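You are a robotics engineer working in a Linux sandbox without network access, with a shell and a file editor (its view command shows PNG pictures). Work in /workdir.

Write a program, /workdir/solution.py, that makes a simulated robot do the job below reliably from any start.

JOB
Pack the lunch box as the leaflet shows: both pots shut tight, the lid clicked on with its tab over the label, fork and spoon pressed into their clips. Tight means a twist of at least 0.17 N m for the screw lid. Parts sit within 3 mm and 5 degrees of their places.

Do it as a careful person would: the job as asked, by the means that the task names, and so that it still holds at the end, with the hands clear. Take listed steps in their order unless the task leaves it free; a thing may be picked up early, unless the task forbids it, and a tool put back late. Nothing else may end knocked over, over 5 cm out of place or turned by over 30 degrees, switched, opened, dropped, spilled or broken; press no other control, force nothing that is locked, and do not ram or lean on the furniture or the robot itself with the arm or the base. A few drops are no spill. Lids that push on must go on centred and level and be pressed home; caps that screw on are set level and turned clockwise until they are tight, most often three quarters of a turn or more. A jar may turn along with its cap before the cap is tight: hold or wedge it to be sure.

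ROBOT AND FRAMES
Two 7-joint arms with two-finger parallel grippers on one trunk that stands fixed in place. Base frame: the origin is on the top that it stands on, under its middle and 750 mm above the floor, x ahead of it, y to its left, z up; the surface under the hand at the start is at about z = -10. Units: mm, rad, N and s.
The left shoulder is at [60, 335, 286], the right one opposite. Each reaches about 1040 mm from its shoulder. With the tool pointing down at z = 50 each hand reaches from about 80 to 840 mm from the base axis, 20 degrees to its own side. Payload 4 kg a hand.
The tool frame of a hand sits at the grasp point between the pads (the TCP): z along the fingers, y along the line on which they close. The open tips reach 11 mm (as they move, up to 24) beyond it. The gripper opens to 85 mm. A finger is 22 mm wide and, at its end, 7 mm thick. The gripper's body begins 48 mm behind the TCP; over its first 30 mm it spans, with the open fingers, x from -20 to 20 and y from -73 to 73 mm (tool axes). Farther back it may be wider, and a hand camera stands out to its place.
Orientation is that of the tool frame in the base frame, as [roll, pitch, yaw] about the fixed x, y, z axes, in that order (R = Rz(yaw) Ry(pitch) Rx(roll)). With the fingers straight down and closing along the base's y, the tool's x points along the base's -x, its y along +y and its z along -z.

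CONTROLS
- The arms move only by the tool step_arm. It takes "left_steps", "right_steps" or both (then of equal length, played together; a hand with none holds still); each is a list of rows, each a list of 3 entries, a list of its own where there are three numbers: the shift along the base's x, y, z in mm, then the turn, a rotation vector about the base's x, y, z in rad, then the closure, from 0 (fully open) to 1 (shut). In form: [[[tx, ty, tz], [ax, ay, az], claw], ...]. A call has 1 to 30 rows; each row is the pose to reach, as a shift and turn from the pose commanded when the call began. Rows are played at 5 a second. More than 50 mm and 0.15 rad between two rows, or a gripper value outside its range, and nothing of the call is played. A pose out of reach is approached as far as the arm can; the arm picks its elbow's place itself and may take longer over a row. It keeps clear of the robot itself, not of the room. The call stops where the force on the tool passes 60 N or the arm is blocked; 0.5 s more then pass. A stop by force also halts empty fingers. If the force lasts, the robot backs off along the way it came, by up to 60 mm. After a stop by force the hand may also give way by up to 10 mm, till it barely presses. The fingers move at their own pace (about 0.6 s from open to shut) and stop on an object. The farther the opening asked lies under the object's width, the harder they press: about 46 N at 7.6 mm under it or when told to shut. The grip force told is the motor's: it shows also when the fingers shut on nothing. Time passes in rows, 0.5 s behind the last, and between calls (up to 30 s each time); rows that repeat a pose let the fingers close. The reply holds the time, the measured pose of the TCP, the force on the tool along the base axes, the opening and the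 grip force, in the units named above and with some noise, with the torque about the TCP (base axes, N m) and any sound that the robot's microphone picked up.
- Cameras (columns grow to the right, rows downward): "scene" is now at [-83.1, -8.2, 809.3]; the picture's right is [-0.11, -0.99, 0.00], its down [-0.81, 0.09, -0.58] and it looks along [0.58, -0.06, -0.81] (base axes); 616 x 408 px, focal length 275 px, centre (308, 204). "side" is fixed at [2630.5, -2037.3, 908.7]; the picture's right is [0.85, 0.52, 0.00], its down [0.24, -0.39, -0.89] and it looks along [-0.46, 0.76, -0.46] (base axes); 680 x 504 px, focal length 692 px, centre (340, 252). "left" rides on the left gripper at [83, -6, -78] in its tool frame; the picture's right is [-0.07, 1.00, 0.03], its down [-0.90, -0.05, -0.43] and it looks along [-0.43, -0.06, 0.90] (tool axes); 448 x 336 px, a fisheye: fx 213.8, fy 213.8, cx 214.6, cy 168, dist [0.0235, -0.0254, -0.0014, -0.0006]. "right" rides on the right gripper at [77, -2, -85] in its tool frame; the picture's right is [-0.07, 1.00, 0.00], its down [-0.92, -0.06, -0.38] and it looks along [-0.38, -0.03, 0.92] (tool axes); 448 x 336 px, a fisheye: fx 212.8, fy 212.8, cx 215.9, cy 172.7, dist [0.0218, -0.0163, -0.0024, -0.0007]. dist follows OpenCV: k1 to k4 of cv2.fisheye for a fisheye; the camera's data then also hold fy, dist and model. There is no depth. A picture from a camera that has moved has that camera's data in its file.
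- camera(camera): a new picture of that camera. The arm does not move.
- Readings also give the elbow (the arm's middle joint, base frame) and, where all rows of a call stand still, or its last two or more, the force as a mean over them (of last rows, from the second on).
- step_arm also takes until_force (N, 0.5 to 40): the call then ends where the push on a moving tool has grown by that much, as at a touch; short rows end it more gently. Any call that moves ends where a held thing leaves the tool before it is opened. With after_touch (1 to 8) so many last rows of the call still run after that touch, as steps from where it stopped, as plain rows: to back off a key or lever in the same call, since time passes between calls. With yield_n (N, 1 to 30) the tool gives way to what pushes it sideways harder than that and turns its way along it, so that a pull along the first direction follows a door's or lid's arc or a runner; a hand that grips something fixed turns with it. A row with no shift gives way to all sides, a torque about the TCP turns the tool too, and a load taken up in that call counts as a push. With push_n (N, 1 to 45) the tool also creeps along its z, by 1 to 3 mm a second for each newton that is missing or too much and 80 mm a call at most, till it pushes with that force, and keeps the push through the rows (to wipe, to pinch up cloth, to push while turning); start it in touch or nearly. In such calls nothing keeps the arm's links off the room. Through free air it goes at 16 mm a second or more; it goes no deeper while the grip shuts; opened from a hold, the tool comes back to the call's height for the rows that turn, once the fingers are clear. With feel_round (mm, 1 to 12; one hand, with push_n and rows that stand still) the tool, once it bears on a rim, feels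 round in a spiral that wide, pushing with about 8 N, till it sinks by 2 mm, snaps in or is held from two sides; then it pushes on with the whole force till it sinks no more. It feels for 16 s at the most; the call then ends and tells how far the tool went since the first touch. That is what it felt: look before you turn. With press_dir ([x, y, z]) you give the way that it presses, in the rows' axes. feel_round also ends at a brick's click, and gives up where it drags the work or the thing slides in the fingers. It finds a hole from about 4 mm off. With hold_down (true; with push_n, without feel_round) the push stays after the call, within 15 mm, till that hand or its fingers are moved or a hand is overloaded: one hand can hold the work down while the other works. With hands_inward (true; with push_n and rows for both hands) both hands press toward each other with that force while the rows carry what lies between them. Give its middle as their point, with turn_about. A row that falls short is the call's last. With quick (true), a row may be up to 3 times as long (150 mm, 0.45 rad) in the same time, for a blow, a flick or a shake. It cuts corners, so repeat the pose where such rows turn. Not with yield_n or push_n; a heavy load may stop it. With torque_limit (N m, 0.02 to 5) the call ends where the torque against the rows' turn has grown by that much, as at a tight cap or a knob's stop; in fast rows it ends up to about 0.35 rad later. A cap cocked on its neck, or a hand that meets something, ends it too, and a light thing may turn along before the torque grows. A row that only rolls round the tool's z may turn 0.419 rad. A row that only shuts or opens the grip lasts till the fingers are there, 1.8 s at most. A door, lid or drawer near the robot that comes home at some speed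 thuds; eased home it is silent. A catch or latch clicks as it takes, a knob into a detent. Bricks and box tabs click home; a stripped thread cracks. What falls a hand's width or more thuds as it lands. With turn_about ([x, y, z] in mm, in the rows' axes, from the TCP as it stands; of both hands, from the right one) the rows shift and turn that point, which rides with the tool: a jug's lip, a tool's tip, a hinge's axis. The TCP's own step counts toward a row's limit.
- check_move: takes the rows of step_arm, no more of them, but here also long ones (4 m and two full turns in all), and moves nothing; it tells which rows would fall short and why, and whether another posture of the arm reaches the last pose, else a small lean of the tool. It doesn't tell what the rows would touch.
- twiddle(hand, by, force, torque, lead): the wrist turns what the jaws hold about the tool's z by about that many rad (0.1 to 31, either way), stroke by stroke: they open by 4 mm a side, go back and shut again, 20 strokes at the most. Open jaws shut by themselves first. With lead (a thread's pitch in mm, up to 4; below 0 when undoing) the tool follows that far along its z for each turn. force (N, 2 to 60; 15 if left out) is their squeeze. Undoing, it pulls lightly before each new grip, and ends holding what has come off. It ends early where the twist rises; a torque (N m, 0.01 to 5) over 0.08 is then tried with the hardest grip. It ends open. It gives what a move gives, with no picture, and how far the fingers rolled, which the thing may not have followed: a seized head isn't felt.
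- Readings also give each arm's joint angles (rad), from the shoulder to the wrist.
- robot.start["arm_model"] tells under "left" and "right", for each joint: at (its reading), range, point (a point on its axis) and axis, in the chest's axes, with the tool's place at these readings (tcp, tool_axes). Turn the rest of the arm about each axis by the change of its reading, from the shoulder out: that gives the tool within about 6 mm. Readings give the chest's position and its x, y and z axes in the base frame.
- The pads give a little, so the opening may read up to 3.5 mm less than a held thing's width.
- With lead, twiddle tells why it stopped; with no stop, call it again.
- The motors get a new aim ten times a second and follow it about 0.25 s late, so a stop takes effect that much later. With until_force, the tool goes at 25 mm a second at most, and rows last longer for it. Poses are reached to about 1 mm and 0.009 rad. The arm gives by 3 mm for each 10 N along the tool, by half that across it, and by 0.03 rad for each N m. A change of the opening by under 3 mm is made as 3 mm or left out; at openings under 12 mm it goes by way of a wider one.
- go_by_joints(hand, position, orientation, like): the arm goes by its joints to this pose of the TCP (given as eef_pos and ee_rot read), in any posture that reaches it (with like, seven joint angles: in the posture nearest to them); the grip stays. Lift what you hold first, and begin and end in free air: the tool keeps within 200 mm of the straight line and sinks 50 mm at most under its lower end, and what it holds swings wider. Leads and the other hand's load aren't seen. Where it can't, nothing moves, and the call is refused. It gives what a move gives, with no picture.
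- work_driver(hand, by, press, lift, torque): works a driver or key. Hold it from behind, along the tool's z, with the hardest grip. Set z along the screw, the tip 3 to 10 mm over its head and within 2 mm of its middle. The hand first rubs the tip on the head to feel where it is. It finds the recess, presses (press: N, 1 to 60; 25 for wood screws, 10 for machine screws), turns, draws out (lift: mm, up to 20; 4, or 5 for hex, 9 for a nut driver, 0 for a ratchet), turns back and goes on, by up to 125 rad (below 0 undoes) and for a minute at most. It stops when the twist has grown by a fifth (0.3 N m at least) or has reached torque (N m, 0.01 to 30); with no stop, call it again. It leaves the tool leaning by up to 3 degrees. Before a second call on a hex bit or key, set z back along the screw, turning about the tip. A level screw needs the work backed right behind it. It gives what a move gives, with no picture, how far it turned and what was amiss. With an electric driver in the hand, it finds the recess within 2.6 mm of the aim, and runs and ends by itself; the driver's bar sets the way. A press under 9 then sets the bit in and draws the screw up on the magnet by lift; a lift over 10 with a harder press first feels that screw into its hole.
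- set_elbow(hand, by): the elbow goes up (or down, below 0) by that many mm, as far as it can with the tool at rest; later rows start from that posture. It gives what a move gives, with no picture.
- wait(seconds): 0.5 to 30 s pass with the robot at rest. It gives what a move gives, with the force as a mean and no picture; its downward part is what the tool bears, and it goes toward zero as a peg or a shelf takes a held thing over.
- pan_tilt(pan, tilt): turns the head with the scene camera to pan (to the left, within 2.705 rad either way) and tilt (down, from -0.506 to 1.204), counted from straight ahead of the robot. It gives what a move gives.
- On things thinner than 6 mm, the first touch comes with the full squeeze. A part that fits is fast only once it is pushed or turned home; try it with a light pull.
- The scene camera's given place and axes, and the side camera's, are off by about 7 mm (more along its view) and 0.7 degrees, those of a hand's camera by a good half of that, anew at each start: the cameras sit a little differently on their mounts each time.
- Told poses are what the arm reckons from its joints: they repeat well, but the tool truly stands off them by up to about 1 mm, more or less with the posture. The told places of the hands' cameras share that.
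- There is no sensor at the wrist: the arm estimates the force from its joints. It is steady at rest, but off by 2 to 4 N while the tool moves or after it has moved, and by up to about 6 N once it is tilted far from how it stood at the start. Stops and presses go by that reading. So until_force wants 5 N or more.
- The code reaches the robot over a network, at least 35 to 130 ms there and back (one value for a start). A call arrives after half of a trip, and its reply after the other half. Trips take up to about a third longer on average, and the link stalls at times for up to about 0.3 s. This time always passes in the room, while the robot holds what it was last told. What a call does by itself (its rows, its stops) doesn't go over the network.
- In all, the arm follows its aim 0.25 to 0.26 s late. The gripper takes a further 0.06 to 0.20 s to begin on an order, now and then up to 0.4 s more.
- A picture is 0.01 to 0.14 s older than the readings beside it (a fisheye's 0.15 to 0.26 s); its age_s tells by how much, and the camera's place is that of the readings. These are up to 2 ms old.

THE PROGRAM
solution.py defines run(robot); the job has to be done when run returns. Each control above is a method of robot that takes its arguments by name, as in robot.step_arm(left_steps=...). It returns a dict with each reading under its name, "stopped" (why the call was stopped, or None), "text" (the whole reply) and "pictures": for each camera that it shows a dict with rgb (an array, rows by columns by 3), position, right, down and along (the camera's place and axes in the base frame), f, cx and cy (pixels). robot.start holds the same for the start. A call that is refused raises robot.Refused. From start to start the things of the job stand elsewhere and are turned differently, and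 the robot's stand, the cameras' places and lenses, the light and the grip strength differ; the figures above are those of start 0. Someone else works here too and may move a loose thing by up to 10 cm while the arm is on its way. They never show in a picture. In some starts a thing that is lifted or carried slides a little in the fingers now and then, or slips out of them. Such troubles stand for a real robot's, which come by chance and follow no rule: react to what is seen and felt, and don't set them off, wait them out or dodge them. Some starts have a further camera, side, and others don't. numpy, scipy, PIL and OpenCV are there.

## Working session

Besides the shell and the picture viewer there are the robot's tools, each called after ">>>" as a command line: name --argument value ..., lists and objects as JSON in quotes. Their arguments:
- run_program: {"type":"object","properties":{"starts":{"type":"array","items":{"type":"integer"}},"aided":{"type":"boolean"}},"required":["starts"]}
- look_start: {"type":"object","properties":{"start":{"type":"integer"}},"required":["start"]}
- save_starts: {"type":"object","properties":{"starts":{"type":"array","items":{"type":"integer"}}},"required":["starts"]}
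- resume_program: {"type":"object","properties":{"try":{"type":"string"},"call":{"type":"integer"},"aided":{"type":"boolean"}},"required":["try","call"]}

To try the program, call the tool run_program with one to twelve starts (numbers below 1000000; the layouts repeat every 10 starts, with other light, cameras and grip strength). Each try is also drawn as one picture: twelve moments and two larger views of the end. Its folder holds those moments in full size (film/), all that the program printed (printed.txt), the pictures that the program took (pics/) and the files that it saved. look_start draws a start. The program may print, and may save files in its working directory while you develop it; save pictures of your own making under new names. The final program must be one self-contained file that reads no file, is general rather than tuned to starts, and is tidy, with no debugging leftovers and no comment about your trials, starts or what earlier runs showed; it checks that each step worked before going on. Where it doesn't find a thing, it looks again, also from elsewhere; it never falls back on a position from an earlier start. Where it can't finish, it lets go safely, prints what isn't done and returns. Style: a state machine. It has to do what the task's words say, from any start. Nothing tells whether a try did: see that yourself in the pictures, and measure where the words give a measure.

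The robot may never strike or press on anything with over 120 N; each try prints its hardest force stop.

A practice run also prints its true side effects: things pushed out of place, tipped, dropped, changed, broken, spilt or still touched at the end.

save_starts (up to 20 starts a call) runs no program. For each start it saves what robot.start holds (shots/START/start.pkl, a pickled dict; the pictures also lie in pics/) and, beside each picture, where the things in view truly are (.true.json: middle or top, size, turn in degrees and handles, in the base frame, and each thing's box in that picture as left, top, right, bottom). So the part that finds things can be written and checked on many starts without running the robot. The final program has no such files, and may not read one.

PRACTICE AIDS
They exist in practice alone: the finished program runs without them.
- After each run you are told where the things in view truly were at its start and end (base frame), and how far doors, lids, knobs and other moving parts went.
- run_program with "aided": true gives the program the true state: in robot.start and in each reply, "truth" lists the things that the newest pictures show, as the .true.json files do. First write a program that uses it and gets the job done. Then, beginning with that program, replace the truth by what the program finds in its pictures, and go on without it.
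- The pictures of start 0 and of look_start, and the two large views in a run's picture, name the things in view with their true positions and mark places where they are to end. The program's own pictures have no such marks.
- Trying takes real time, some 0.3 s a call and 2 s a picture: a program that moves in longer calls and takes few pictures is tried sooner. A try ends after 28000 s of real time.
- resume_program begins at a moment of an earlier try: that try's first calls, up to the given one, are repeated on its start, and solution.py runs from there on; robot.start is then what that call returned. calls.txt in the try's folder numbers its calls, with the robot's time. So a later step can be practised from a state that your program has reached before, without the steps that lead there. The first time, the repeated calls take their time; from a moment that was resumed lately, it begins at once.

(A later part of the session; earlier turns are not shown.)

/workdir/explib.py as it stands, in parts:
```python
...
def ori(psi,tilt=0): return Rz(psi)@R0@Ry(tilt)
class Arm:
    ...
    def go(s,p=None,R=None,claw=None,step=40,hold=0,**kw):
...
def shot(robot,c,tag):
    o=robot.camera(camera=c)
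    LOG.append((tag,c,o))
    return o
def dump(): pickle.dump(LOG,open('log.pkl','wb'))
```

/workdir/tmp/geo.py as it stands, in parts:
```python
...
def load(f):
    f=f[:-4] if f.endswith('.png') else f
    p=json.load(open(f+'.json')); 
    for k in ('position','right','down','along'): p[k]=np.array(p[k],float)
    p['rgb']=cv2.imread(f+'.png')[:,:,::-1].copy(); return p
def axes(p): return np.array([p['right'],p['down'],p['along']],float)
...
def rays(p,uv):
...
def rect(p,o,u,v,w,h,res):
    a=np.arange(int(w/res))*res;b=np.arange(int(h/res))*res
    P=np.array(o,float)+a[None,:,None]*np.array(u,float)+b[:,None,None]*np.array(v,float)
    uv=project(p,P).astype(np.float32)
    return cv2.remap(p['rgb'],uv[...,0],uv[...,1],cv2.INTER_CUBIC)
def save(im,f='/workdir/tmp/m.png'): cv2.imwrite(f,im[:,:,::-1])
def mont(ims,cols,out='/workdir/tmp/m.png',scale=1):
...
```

View /workdir/tmp/m.png

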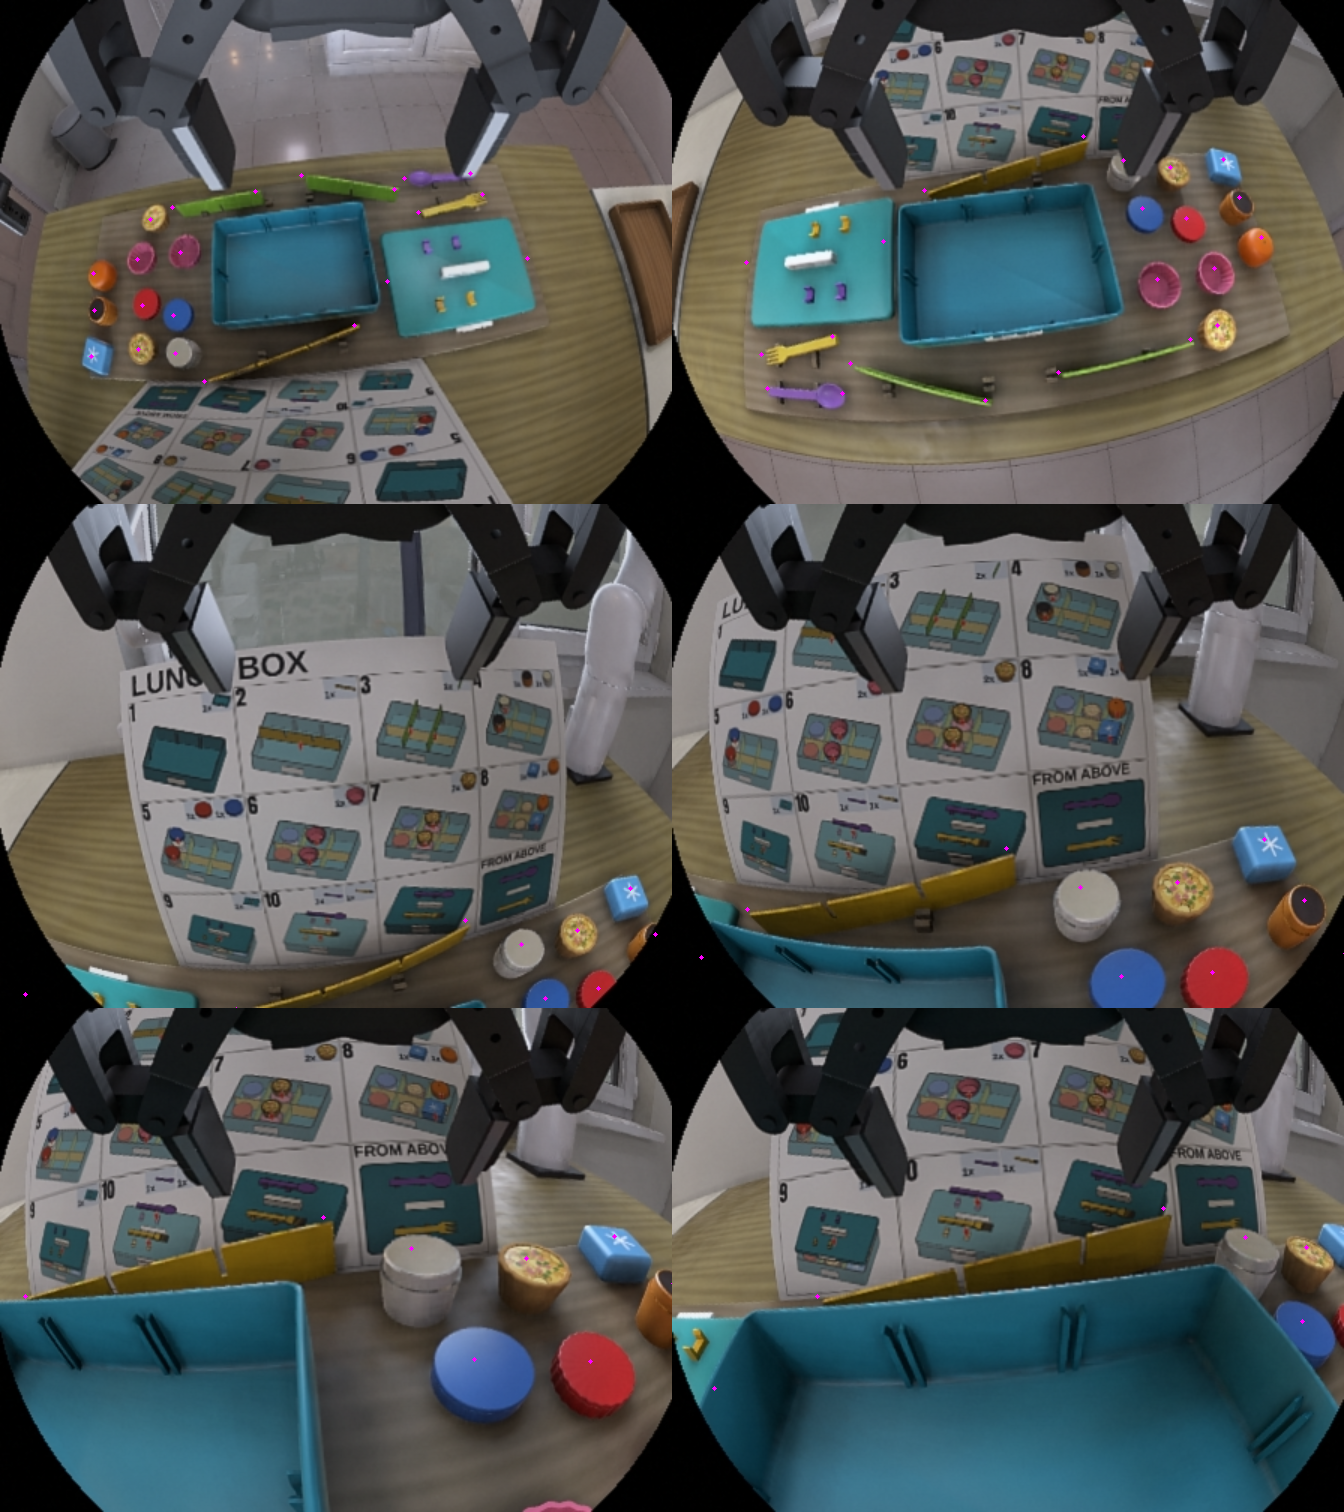

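View /workdir/runs/002_start0/film.png

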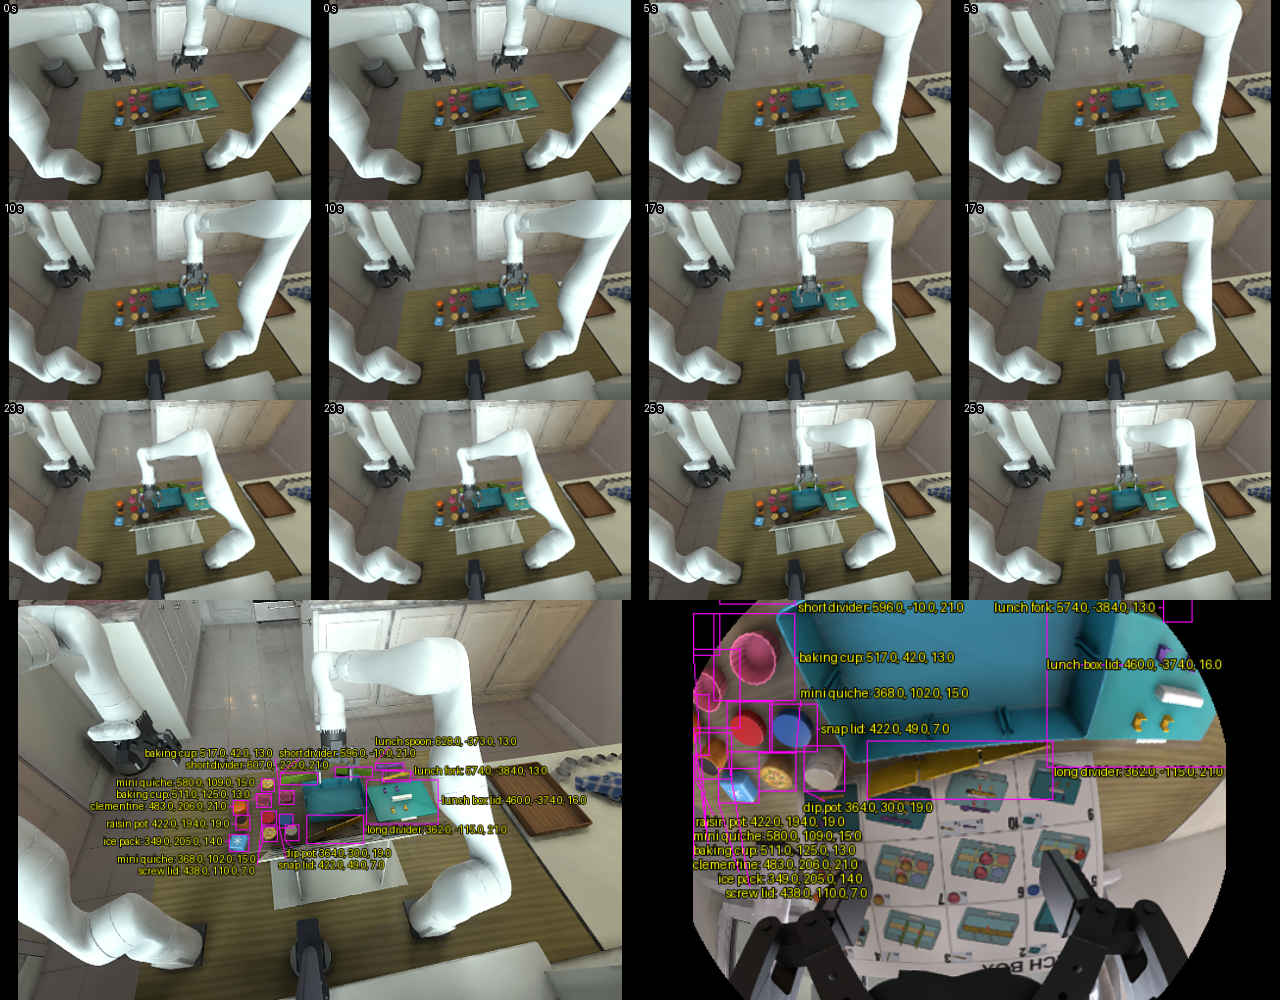

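```bash
cd /workdir; ls -la runs/002_start0/film runs/; cd tmp; python3 -c "
from geo import *
from scipy.spatial.transform import Rotation as Rot
np.set_printoptions(precision=3,suppress=True,linewidth=200)
for i in range(20):
    s=pickle.load(open(f'../shots/{i}/start.pkl','rb'))
    out=[]
    for h in ('left','right'):
        p=s['pictures'][h];R=Rot.from_euler('xyz',s[h+'_ee_rot']).as_matrix()
        out+=[np.round(R.T@(p['position']-s[h+'_eef_pos'])),np.round(R.T@p['along'],2),p['f'],p['cx'],p['cy']]
    print(i,*out,list(s['pictures'])[3:])
for i in range(10):
    T=json.load(open(f'../shots/{i}/pics/000_scene.true.json'))['things']
    print(i,len(T),[(t['size'],t['foot_top_z']) for t in T if t['name'] in('long divider','lunch box lid')],[(t['name'],t['tilt']) for t in T if t['tilt']>0],[t['yaw'] for t in T if t['name']=='baking cup'])
"
```

```text
runs/:
total 12
drwxr-xr-x 3 agent agent 4096 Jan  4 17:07 .
drwxr-xr-x 7 agent agent 4096 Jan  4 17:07 ..
drwxr-xr-x 4 agent agent 4096 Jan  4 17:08 002_start0

runs/002_start0/film:
total 3352
drwxr-xr-x 2 agent agent   4096 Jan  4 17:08 .
drwxr-xr-x 4 agent agent   4096 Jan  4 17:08 ..
-rw-r--r-- 1 agent agent 301892 Jan  1  1970 00_0s.png
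-rw-r--r-- 1 agent agent 301892 Jan  1  1970 01_0s.png
-rw-r--r-- 1 agent agent 265604 Jan  1  1970 02_5s.png
-rw-r--r-- 1 agent agent 265604 Jan  1  1970 03_5s.png
-rw-r--r-- 1 agent agent 267151 Jan  1  1970 04_10s.png
-rw-r--r-- 1 agent agent 267151 Jan  1  1970 05_10s.png
-rw-r--r-- 1 agent agent 269576 Jan  1  1970 06_17s.png
-rw-r--r-- 1 agent agent 269576 Jan  1  1970 07_17s.png
-rw-r--r-- 1 agent agent 274999 Jan  1  1970 08_23s.png
-rw-r--r-- 1 agent agent 274999 Jan  1  1970 09_23s.png
-rw-r--r-- 1 agent agent 320120 Jan  1  1970 10_25s.png
-rw-r--r-- 1 agent agent 320120 Jan  1  1970 11_25s.png
0 [ 83.  -6. -78.] [-0.43 -0.06  0.9 ] 213.8 214.6 168.0 [ 77.  -1. -86.] [-0.38 -0.03  0.92] 212.8 215.9 172.7 ['side']
1 [ 80.   3. -84.] [-0.4   0.    0.92] 222.8 225.8 162.7 [ 82.  -3. -81.] [-0.37  0.01  0.93] 209.9 229.2 167.9 ['side']
2 [ 81.  -2. -79.] [-0.47  0.01  0.88] 206.9 225.8 158.8 [ 77.  -5. -86.] [-0.39  0.06  0.92] 211.0 225.4 170.3 ['side']
3 [ 84.   1. -81.] [-0.39  0.01  0.92] 219.0 226.4 162.1 [ 79.   2. -86.] [-0.35  0.01  0.94] 212.1 216.0 172.7 ['side']
4 [ 78.  -1. -79.] [-0.45  0.06  0.89] 207.1 217.4 163.2 [ 78.  -1. -85.] [-0.48 -0.06  0.88] 211.0 214.8 170.3 ['side']
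5 [ 78.  -2. -82.] [-0.39 -0.    0.92] 207.2 229.2 161.4 [ 84.   5. -81.] [-0.41 -0.05  0.91] 217.0 234.1 163.3 ['side']
6 [ 80.   1. -83.] [-0.48  0.06  0.87] 207.8 223.1 168.0 [ 80.  -4. -80.] [-0.39  0.05  0.92] 219.7 223.1 177.4 ['side']
7 [ 85.  -4. -81.] [-0.49 -0.07  0.87] 226.2 218.9 168.6 [ 83.   1. -85.] [-0.46  0.05  0.89] 206.2 231.0 171.6 ['side']
8 [ 83.   3. -79.] [-0.43 -0.01  0.9 ] 214.2 214.8 163.8 [ 81.  -5. -79.] [-0.37 -0.05  0.93] 210.5 218.2 174.1 ['side']
9 [ 76.  -5. -77.] [-0.48 -0.02  0.88] 212.0 217.3 165.5 [ 79.   4. -79.] [-0.48  0.05  0.87] 199.4 216.8 174.1 ['side']
10 [ 85.   3. -83.] [-0.48  0.02  0.88] 195.0 210.6 165.3 [ 79.   0. -82.] [-0.45 -0.02  0.89] 228.6 224.8 161.9 ['side']
11 [ 86.  -4. -83.] [-0.5   0.02  0.87] 209.0 229.8 174.8 [ 86.  -2. -85.] [-0.38  0.01  0.92] 206.8 220.0 162.6 ['side']
12 [ 82.   4. -84.] [-0.38 -0.04  0.93] 207.9 211.2 175.9 [ 77.  -3. -84.] [-0.36  0.06  0.93] 210.8 225.1 169.5 ['side']
13 [ 77.   5. -77.] [-0.4  -0.01  0.91] 218.8 214.1 171.2 [ 83.   2. -85.] [-0.39  0.06  0.92] 210.4 228.6 168.5 ['side']
14 [ 85.  -4. -82.] [-0.45 -0.02  0.9 ] 219.2 214.5 169.1 [ 77.  -4. -84.] [-0.38 -0.05  0.92] 224.8 220.3 172.6 ['side']
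15 [ 86.   3. -81.] [-0.4  -0.06  0.91] 225.1 221.5 174.1 [ 81.  -4. -81.] [-0.37 -0.06  0.93] 207.9 219.0 169.8 ['side']
16 [ 83.  -5. -78.] [-0.4  -0.03  0.92] 210.1 217.3 164.5 [ 85.   2. -83.] [-0.4  -0.03  0.91] 216.5 216.9 172.7 ['side']
17 [ 85.   1. -82.] [-0.5   0.02  0.87] 225.7 210.7 164.1 [ 76.   3. -80.] [-0.45 -0.    0.89] 224.3 211.2 172.4 ['side']
18 [ 79.  -2. -80.] [-0.44  0.01  0.9 ] 208.5 226.4 172.6 [ 76.  -2. -82.] [-0.38  0.03  0.92] 215.7 218.6 162.4 ['side']
19 [ 82.  -6. -79.] [-0.39  0.06  0.92] 207.9 225.3 170.5 [ 84.   6. -81.] [-0.48 -0.03  0.88] 208.0 217.5 171.8 ['side']
0 16 [([209.0, 3.0, 38.0], [2.0, 40.0]), ([223.0, 164.0, 28.0], [2.0, 30.0])] [('lunch fork', 2)] [94.0, 94.0]
1 16 [([212.0, 3.0, 38.0], [7.0, 45.0]), ([226.0, 167.0, 29.0], [7.0, 36.0])] [] [126.0, 126.0]
2 16 [([212.0, 3.0, 38.0], [3.0, 41.0]), ([226.0, 166.0, 29.0], [3.0, 32.0])] [('lunch fork', 2)] [95.0, 95.0]
3 16 [([220.0, 3.0, 40.0], [3.0, 42.0]), ([235.0, 173.0, 30.0], [3.0, 33.0])] [('lunch fork', 2), ('lunch spoon', 6)] [93.0, 93.0]
4 16 [([213.0, 3.0, 39.0], [3.0, 42.0]), ([226.0, 167.0, 29.0], [3.0, 32.0])] [('lunch fork', 2)] [98.0, 98.0]
5 16 [([213.0, 3.0, 39.0], [5.0, 44.0]), ([227.0, 167.0, 29.0], [5.0, 34.0])] [('lunch fork', 2)] [98.0, 98.0]
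6 16 [([208.0, 3.0, 38.0], [2.0, 40.0]), ([222.0, 163.0, 28.0], [2.0, 30.0])] [] [127.0, 127.0]
7 16 [([217.0, 3.0, 39.0], [5.0, 45.0]), ([231.0, 170.0, 29.0], [5.0, 35.0])] [] [96.0, 96.0]
8 16 [([215.0, 3.0, 39.0], [6.0, 45.0]), ([229.0, 168.0, 29.0], [6.0, 35.0])] [] [98.0, 98.0]
9 16 [([209.0, 3.0, 38.0], [8.0, 46.0]), ([223.0, 164.0, 28.0], [8.0, 37.0])] [('lunch fork', 2)] [78.0, 78.0]
```

```bash
cd /workdir/tmp; cat > ba.py <<'EOF'
from geo import *
from scipy.spatial.transform import Rotation as Rot
from scipy.optimize import least_squares
np.set_printoptions(precision=3,suppress=True,linewidth=200)
def corrected(p,x):
    q=dict(p);A=axes(p)
    q['position']=p['position']+x[:3]@A
    B=Rot.from_rotvec(x[3:6]).as_matrix().T@A
    q['right'],q['down'],q['along']=B
    if len(x)>6:
        q['f']=p['f']*(1+x[6]);q['fy']=p['fy']*(1+x[6])
    if len(x)>7:
        q['cx']=p['cx']+x[7];q['cy']=p['cy']+x[8]
    return q
sift=cv2.SIFT_create(1500,contrastThreshold=0.015,enable_precise_upscale=True)
def feats(p):
    g=cv2.cvtColor(p['rgb'],cv2.COLOR_RGB2GRAY)
    k,d=sift.detectAndCompute(g,None)
    return np.array([a.pt for a in k]),d
def epi(p,q,a,b):
    d1=rays(p,a);d2=rays(q,b);t=q['position']-p['position'];t=t/np.linalg.norm(t)
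    n1=np.cross(t,d1);n2=np.cross(t,d2)
    return (n1*d2).sum(1)/np.sqrt((n1**2).sum(1)+(n2**2).sum(1))*p['f']
def tri2(p,q,a,b):
    d1=rays(p,a);d2=rays(q,b);t=q['position']-p['position']
    c=(d1*d2).sum(1);s=((d1@t)-c*(d2@t))/(1-c*c);u=s*c-d2@t
    return (p['position']+d1*s[:,None]+q['position']+d2*u[:,None])/2,s,u
def matches(P,maxd=1e9):
    F=[feats(p) for p in P];bf=cv2.BFMatcher();M=[]
    for i in range(len(P)):
        for j in range(i):
            if not 15<np.linalg.norm(P[i]['position']-P[j]['position'])<maxd: continue
            m=[a for a,b in bf.knnMatch(F[i][1],F[j][1],k=2) if a.distance<0.72*b.distance]
            if len(m)<5: continue
            a=F[i][0][[k.queryIdx for k in m]];b=F[j][0][[k.trainIdx for k in m]]
            X,s,u=tri2(P[i],P[j],a,b)
            ok=(abs(epi(P[i],P[j],a,b))<10)&(s>60)&(u>60)&(s<700)&(np.linalg.norm(a-b,axis=1)>4)
            if ok.sum()>5: M.append((i,j,a[ok],b[ok]))
    return M
def calib(P,M,n=6):
    def res(x):
        Q=[corrected(p,x) for p in P]
        return np.concatenate([epi(Q[i],Q[j],a,b) for i,j,a,b in M])
    x=np.zeros(n)
    for fs in (2,0.3):
        r=least_squares(res,x,loss='cauchy',f_scale=fs,x_scale=[1,1,1,.005,.005,.005,.005,1,1][:n]);x=r.x
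    print(len(r.fun),'med',np.median(abs(r.fun)),x,'sd',np.sqrt(np.diag(np.linalg.inv(r.jac.T@r.jac)))*0.3)
    return x
if __name__=='__main__':
    P=[load(f) for f in sorted(glob.glob('../runs/002_start0/pics/*right.png'))]
    M=matches(P)
    calib(P,M,9);calib(P,M,7);x=calib(P,M)
    Q=[corrected(p,x) for p in P]
    X=np.vstack([tri2(Q[i],Q[j],a,b)[0][abs(epi(Q[i],Q[j],a,b))<0.7] for i,j,a,b in M])
    X=X[(X[:,2]>60)&(X[:,0]<330)&(X[:,0]>100)]
    r=least_squares(lambda c:X[:,0]-c[0]-c[1]*X[:,1]-c[2]*X[:,2],[300,0,-.5],loss='cauchy');print(r.x,np.median(abs(r.fun)),np.degrees(np.arctan(r.x[1:])))
    c=r.x;u=np.array([c[1],1,0]);u/=np.linalg.norm(u);n=np.array([1,-c[1],-c[2]]);n/=np.linalg.norm(n);v=np.cross(u,n)
    o=np.array([c[0]+c[1]*-330+c[2]*270,-330,270]);print(o,u,v,n)
    save(rect(Q[5],o,u,v,460,340,0.4))
EOF
python3 ba.py
```

```text
2863 med 0.30481066912696453 [ 5.265  2.729  0.993  0.004 -0.    -0.006 -0.003 -0.009 -0.574] sd [0.17  0.429 0.401 0.001 0.001 0.    0.001 0.284 0.214]
2863 med 0.3074022032520047 [ 5.303  3.026  0.782  0.002 -0.    -0.006 -0.003] sd [0.157 0.408 0.391 0.001 0.    0.    0.001]
2863 med 0.3084640343777081 [ 5.269  2.781 -0.227  0.002 -0.    -0.006] sd [0.155 0.409 0.243 0.001 0.    0.   ]
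[326.141  -0.074  -0.585] 1.1325553945565048 [ -4.244 -30.337]
[ 192.621 -330.     270.   ] [-0.074  0.997  0.   ] [ 0.503  0.037 -0.864] [0.861 0.064 0.504]
```

View /workdir/tmp/m.png

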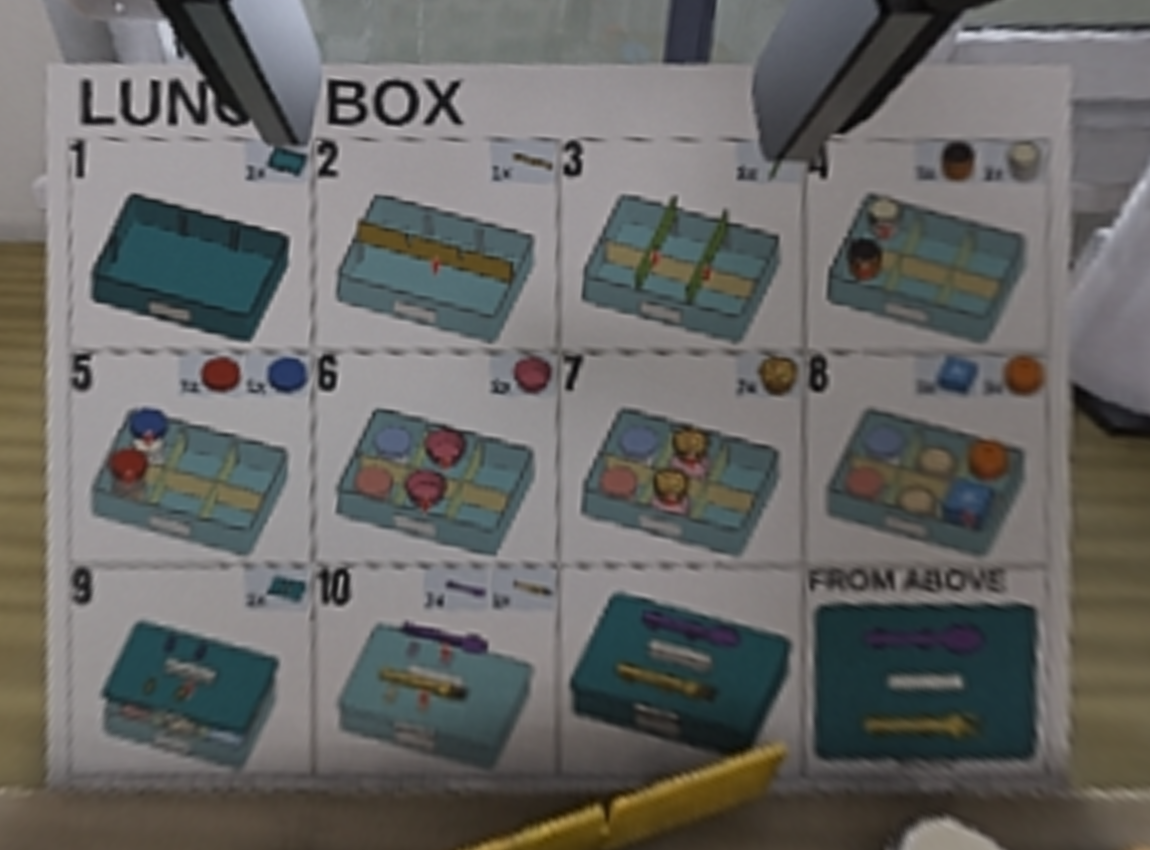

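```bash
cd /workdir; cat explib.py > solution.py; cat >> solution.py <<'EOF'
def run(robot):
    L=Arm(robot,'left');R=Arm(robot,'right')
    L.go([400,420,300])
    R.go([520,-120,300],ori(-1.5))
    R.go([520,-120,260],ori(-np.pi))
    o=np.array([192.6,-330,270]);u=np.array([-0.074,0.997,0]);v=np.array([0.503,0.037,-0.864]);n=np.array([0.861,0.064,0.504])
    c=np.array([77,0,-85.])
    for k in (2,3,4,8,7,6,5,9,10,11,12):
        a=76+98*((k-1)%4);b=98+85*((k-1)//4)
        Rr=ori(-np.pi+.07,-0.87)
        p=o+a*u+(b-8)*v+n*128-Rr@c
        if p[2]<68: p=p+v*(68-p[2])/v[2]*0.5+n*(68-p[2])/n[2]*0.5
        r=R.go(p,Rr,hold=1);print(k,p,r['right_eef_pos'],r['right_joint angles'])
        shot(robot,'right',f'leaf{k}')
    def view(tag,t,psi,tilt,d):
        Rr=ori(psi,tilt);al=Rr@np.array([-0.2,0,0.98])
        p=np.array(t)-al*d-Rr@c
        if np.linalg.norm(Rot.from_matrix(Rr@R.R.T).as_rotvec())>0.1 or np.linalg.norm(p-R.p)>50:
            if R.p[2]<90: R.go([*R.p[:2],100])
            if p[2]<90: R.go([*p[:2],100],Rr)
        r=R.go(p,Rr,hold=1);print(tag,p,r['right_eef_pos'],r['right_joint angles'])
        shot(robot,'right',tag)
    h=np.pi/2
    R.go([450,-100,150],ori(-np.pi))
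    for psi in (-3*h,-2*h,-h,0): view('box',[485,-120,20],psi,0,175)
    for psi in (0,-h,-2*h,-3*h): view('lid',[460,-374,15],psi,0,135)
    for psi in (-3*h,-2*h,-h,0): view('cut',[600,-380,13],psi,0,130)
    view('cutT',[600,-380,13],0,-0.7,150)
    view('shortT',[607,-220,20],-2*h,-0.8,175)
    view('cutT',[600,-380,13],-2*h,-0.8,150)
    view('cutT',[600,-380,13],-3*h,-0.8,175)
    view('lidT',[420,-374,15],-3*h,-0.9,150)
    view('lidT',[500,-374,15],-3*h,-0.9,150)
    view('lidT',[500,-374,15],-2*h,-0.8,150)
    view('label',[560,-120,40],-2*h,-0.8,170)
    for t in ([390,40,20],[400,150,20],[490,150,20],[540,80,20]):
        view('food',t,-2*h,0,135)
    view('foodT',[400,100,20],-2*h,-0.8,180)
    view('foodT',[540,80,20],-3*h,-0.7,200)
    view('foodT',[430,190,20],-3*h,-0.8,170)
    view('foodT',[364,30,20],-3*h,-0.6,180)
    R.go([*R.p[:2],200])
    dump()
EOF
```

```text
(no output)
```

>>> run_program --starts '[0]' --aided true

```text
start 0: the program ran to its end; ended at 126 s after 109 calls; force stops 0; side effects: none; picture: runs/003_start0/film.png
truly, at the start (base frame, mm): long divider middle [362.0, -115.0, 21.0], turned -71.0 degrees; short divider middle [607.0, -220.0, 21.0], turned 76.0 degrees; short divider middle [596.0, -10.0, 21.0], turned -85.0 degrees; dip pot middle [364.0, 30.0, 19.0], turned 94.0 degrees; raisin pot middle [422.0, 194.0, 19.0], turned -100.0 degrees; baking cup middle [517.0, 42.0, 13.0], turned 94.0 degrees; mini quiche middle [580.0, 109.0, 15.0], turned -102.0 degrees; baking cup middle [511.0, 125.0, 13.0], turned 94.0 degrees; mini quiche middle [368.0, 102.0, 15.0], turned -149.0 degrees; clementine middle [483.0, 206.0, 21.0], turned 29.0 degrees; ice pack middle [349.0, 205.0, 14.0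], turned -12.0 degrees; snap lid middle [422.0, 49.0, 7.0], turned -153.0 degrees; screw lid middle [438.0, 110.0, 7.0], turned 60.0 degrees; lunch box lid middle [460.0, -374.0, 16.0], turned -86.0 degrees; lunch fork middle [574.0, -384.0, 13.0], turned -76.0 degrees; lunch spoon middle [628.0, -373.0, 13.0], turned 94.0 degrees
truly, at the end (base frame, mm): long divider middle [362.0, -115.0, 21.0], turned -71.0 degrees; short divider middle [607.0, -220.0, 21.0], turned 76.0 degrees; short divider middle [596.0, -10.0, 21.0], turned -85.0 degrees; dip pot middle [364.0, 30.0, 19.0], turned 94.0 degrees; raisin pot middle [422.0, 194.0, 19.0], turned -100.0 degrees; baking cup middle [517.0, 42.0, 13.0], turned 94.0 degrees; mini quiche middle [580.0, 109.0, 15.0], turned -102.0 degrees; baking cup middle [511.0, 125.0, 13.0], turned 94.0 degrees; mini quiche middle [369.0, 102.0, 15.0], turned -148.0 degrees; clementine middle [483.0, 206.0, 21.0], turned 29.0 degrees; ice pack middle [348.0, 208.0, 14.0], turned -13.0 degrees; snap lid middle [422.0, 49.0, 7.0], turned -153.0 degrees; screw lid middle [439.0, 110.0, 7.0], turned 60.0 degrees; lunch box lid middle [460.0, -375.0, 16.0], turned -86.0 degrees; lunch fork middle [574.0, -384.0, 13.0], turned -76.0 degrees; lunch spoon middle [628.0, -373.0, 13.0], turned 94.0 degrees
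, -423.8, 62.5] [-0.658, 0.7, -0.623, 1.943, 0.62, 0.698, 1.225]
lid [ 410.  -374.    62.3] [410.0, -373.7, 62.6] [-0.283, 0.532, -0.206, 2.142, 0.218, 0.487, -0.086]
lid [ 460.  -324.    62.3] [460.1, -324.3, 62.5] [0.134, 0.585, 0.173, 1.995, -0.173, 0.578, -1.417]
cut [ 600.  -329.    55.4] [600.3, -329.0, 55.6] [0.101, 0.817, 0.176, 1.489, -0.169, 0.853, -1.442]
cut [ 549.  -380.    55.4] [548.8, -380.1, 55.4] [-0.244, 0.749, -0.222, 1.674, 0.223, 0.744, -0.084]
cut [ 600.  -431.    55.4] [599.8, -431.4, 55.4] [-0.513, 0.927, -0.607, 1.436, 0.592, 0.96, 1.319]
cut [ 651.  -380.    55.4] [650.8, -380.5, 55.0] [-0.485, 1.115, -0.916, 1.229, 0.871, 1.197, 2.693]
cutT [ 596.00608619 -380.           90.69844691] [595.7, -379.9, 90.8] [-0.833, 0.948, -1.04, 2.185, 2.246, 0.719, 1.344]
shortT [ 639.78962007 -220.          110.39408618] [625.3, -273.4, 104.0] [0.29, 1.374, -0.305, 0.361, 0.77, 2.051, 0.747]
cutT [ 611.7308623  -380.           89.91155225] [597.6, -433.6, 83.8] [0.012, 1.169, -0.283, 0.923, 0.789, 1.691, 0.698]
cutT [ 600.         -412.78962007  103.39408618] [593.8, -443.8, 94.9] [0.023, 1.367, 0.216, 0.377, 0.225, 2.051, 0.707]
lidT [ 420.         -393.35059989   90.35618279] [413.4, -424.7, 82.7] [0.063, 0.901, 0.148, 1.51, 0.202, 1.395, 0.571]
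lidT [ 500.         -393.35059989   90.35618279] [493.6, -424.8, 81.7] [0.045, 1.051, 0.145, 1.14, 0.188, 1.613, 0.616]
lidT [ 511.7308623  -374.           91.91155225] [505.6, -405.0, 84.3] [0.572, 0.717, 0.353, 2.168, 1.361, 0.536, 0.538]
label [ 588.57786852 -120.          127.69757939] [581.8, -151.2, 119.4] [0.749, 0.878, 0.051, 1.433, 0.789, 1.164, 0.977]
food [340.   40.   67.3] [333.8, 9.1, 59.5] [1.611, 1.239, 0.208, 1.475, 0.78, 1.452, -0.187]
food [350.  150.   67.3] [338.2, 62.1, 59.2] [1.595, 1.307, 0.206, 1.246, 0.782, 1.569, -0.07]
food [440.  150.   67.3] [431.2, 66.4, 70.6] [1.449, 1.262, 0.239, 1.222, 0.857, 1.442, -0.01]
food [490.   80.   67.3] [478.5, -6.6, 63.9] [1.379, 1.236, 0.284, 1.442, 0.953, 1.281, -0.093]
foodT [437.00137162 100.         113.09059296] [425.5, 12.4, 105.1] [1.087, 0.965, -0.047, 1.285, 0.649, 1.438, 0.74]
foodT [540.          36.79099765 128.73353722] [479.3, -20.6, 113.2] [0.901, 1.309, 0.349, 0.496, 0.105, 2.053, 0.628]
foodT [430.         161.42213148 107.69757939] [443.7, 21.3, 107.0] [0.997, 1.318, 0.485, 0.489, -0.075, 2.056, 0.597]
foodT [364.          12.23043814 118.58601661] [377.3, -128.2, 118.2] [1.147, 1.063, 0.545, 1.325, 0.079, 1.648, 0.602]
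```

```bash
cd /workdir; ls runs; cd tmp; python3 -c "
from geo import *
L=pickle.load(open(sorted(glob.glob('../runs/*'))[-1]+'/log.pkl','rb'))
print([(i,t) for i,(t,c,o) in enumerate(L)])
mont([o['pictures'][c]['rgb'][::-1,::-1][70:,90:370] for t,c,o in L if t.startswith('leaf')],4,scale=1.7)
"
```

```text
002_start0
003_start0
[(0, 'leaf2'), (1, 'leaf3'), (2, 'leaf4'), (3, 'leaf8'), (4, 'leaf7'), (5, 'leaf6'), (6, 'leaf5'), (7, 'leaf9'), (8, 'leaf10'), (9, 'leaf11'), (10, 'leaf12'), (11, 'box'), (12, 'box'), (13, 'box'), (14, 'box'), (15, 'lid'), (16, 'lid'), (17, 'lid'), (18, 'lid'), (19, 'cut'), (20, 'cut'), (21, 'cut'), (22, 'cut'), (23, 'cutT'), (24, 'shortT'), (25, 'cutT'), (26, 'cutT'), (27, 'lidT'), (28, 'lidT'), (29, 'lidT'), (30, 'label'), (31, 'food'), (32, 'food'), (33, 'food'), (34, 'food'), (35, 'foodT'), (36, 'foodT'), (37, 'foodT'), (38, 'foodT')]
```

View /workdir/tmp/m.png

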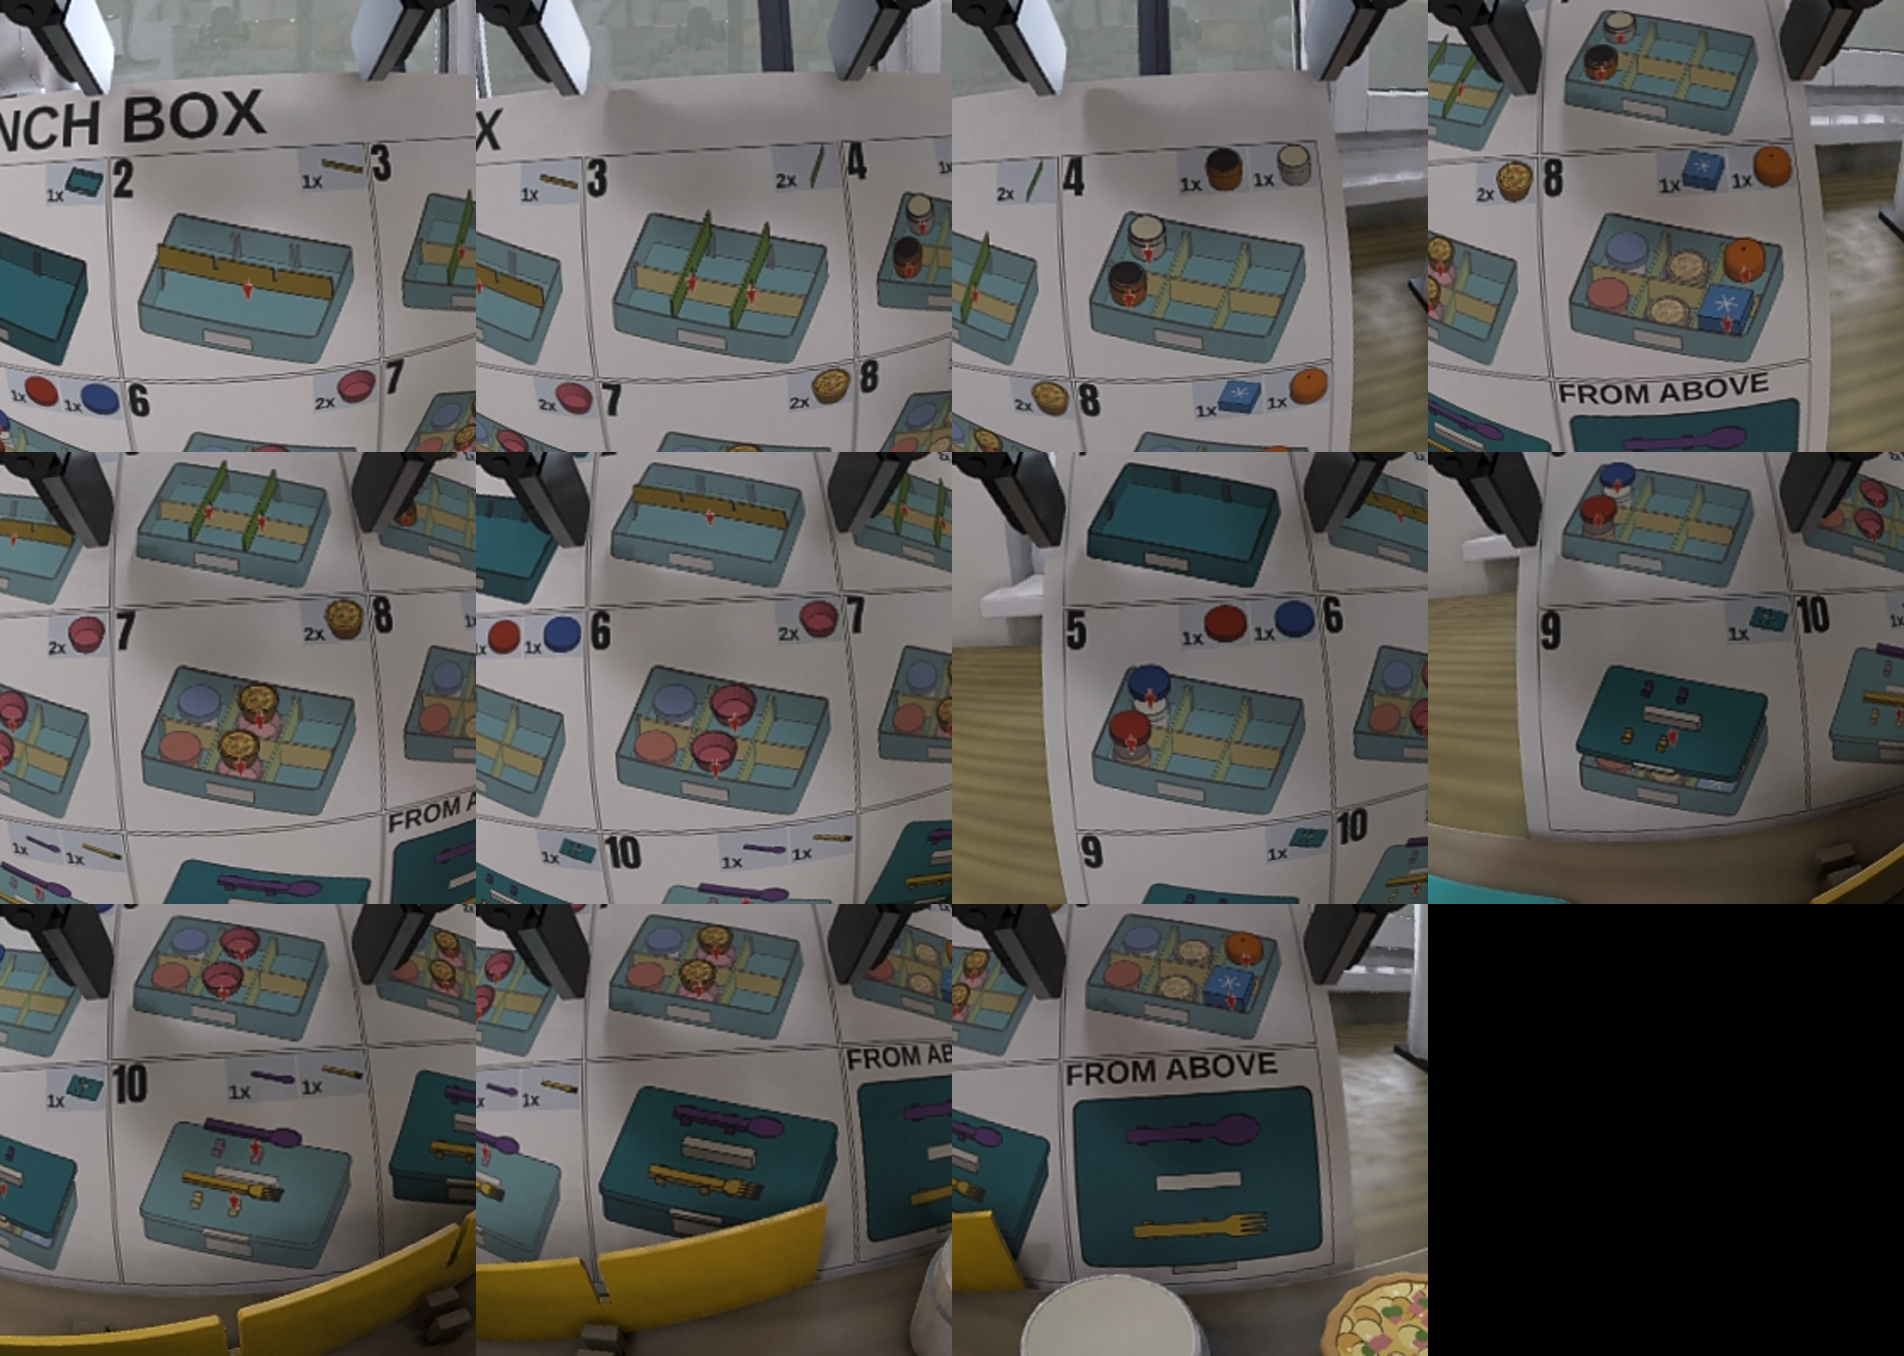

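```bash
cd /workdir/tmp; python3 -c "
from geo import *
L=pickle.load(open('../runs/003_start0/log.pkl','rb'))
mont([L[i][2]['pictures']['right']['rgb'][::-1,::-1] for i in (11,12,15,16,19,20,23,24,27,29,30,35)],3,scale=1.4)
"
```

```text
(no output)
```

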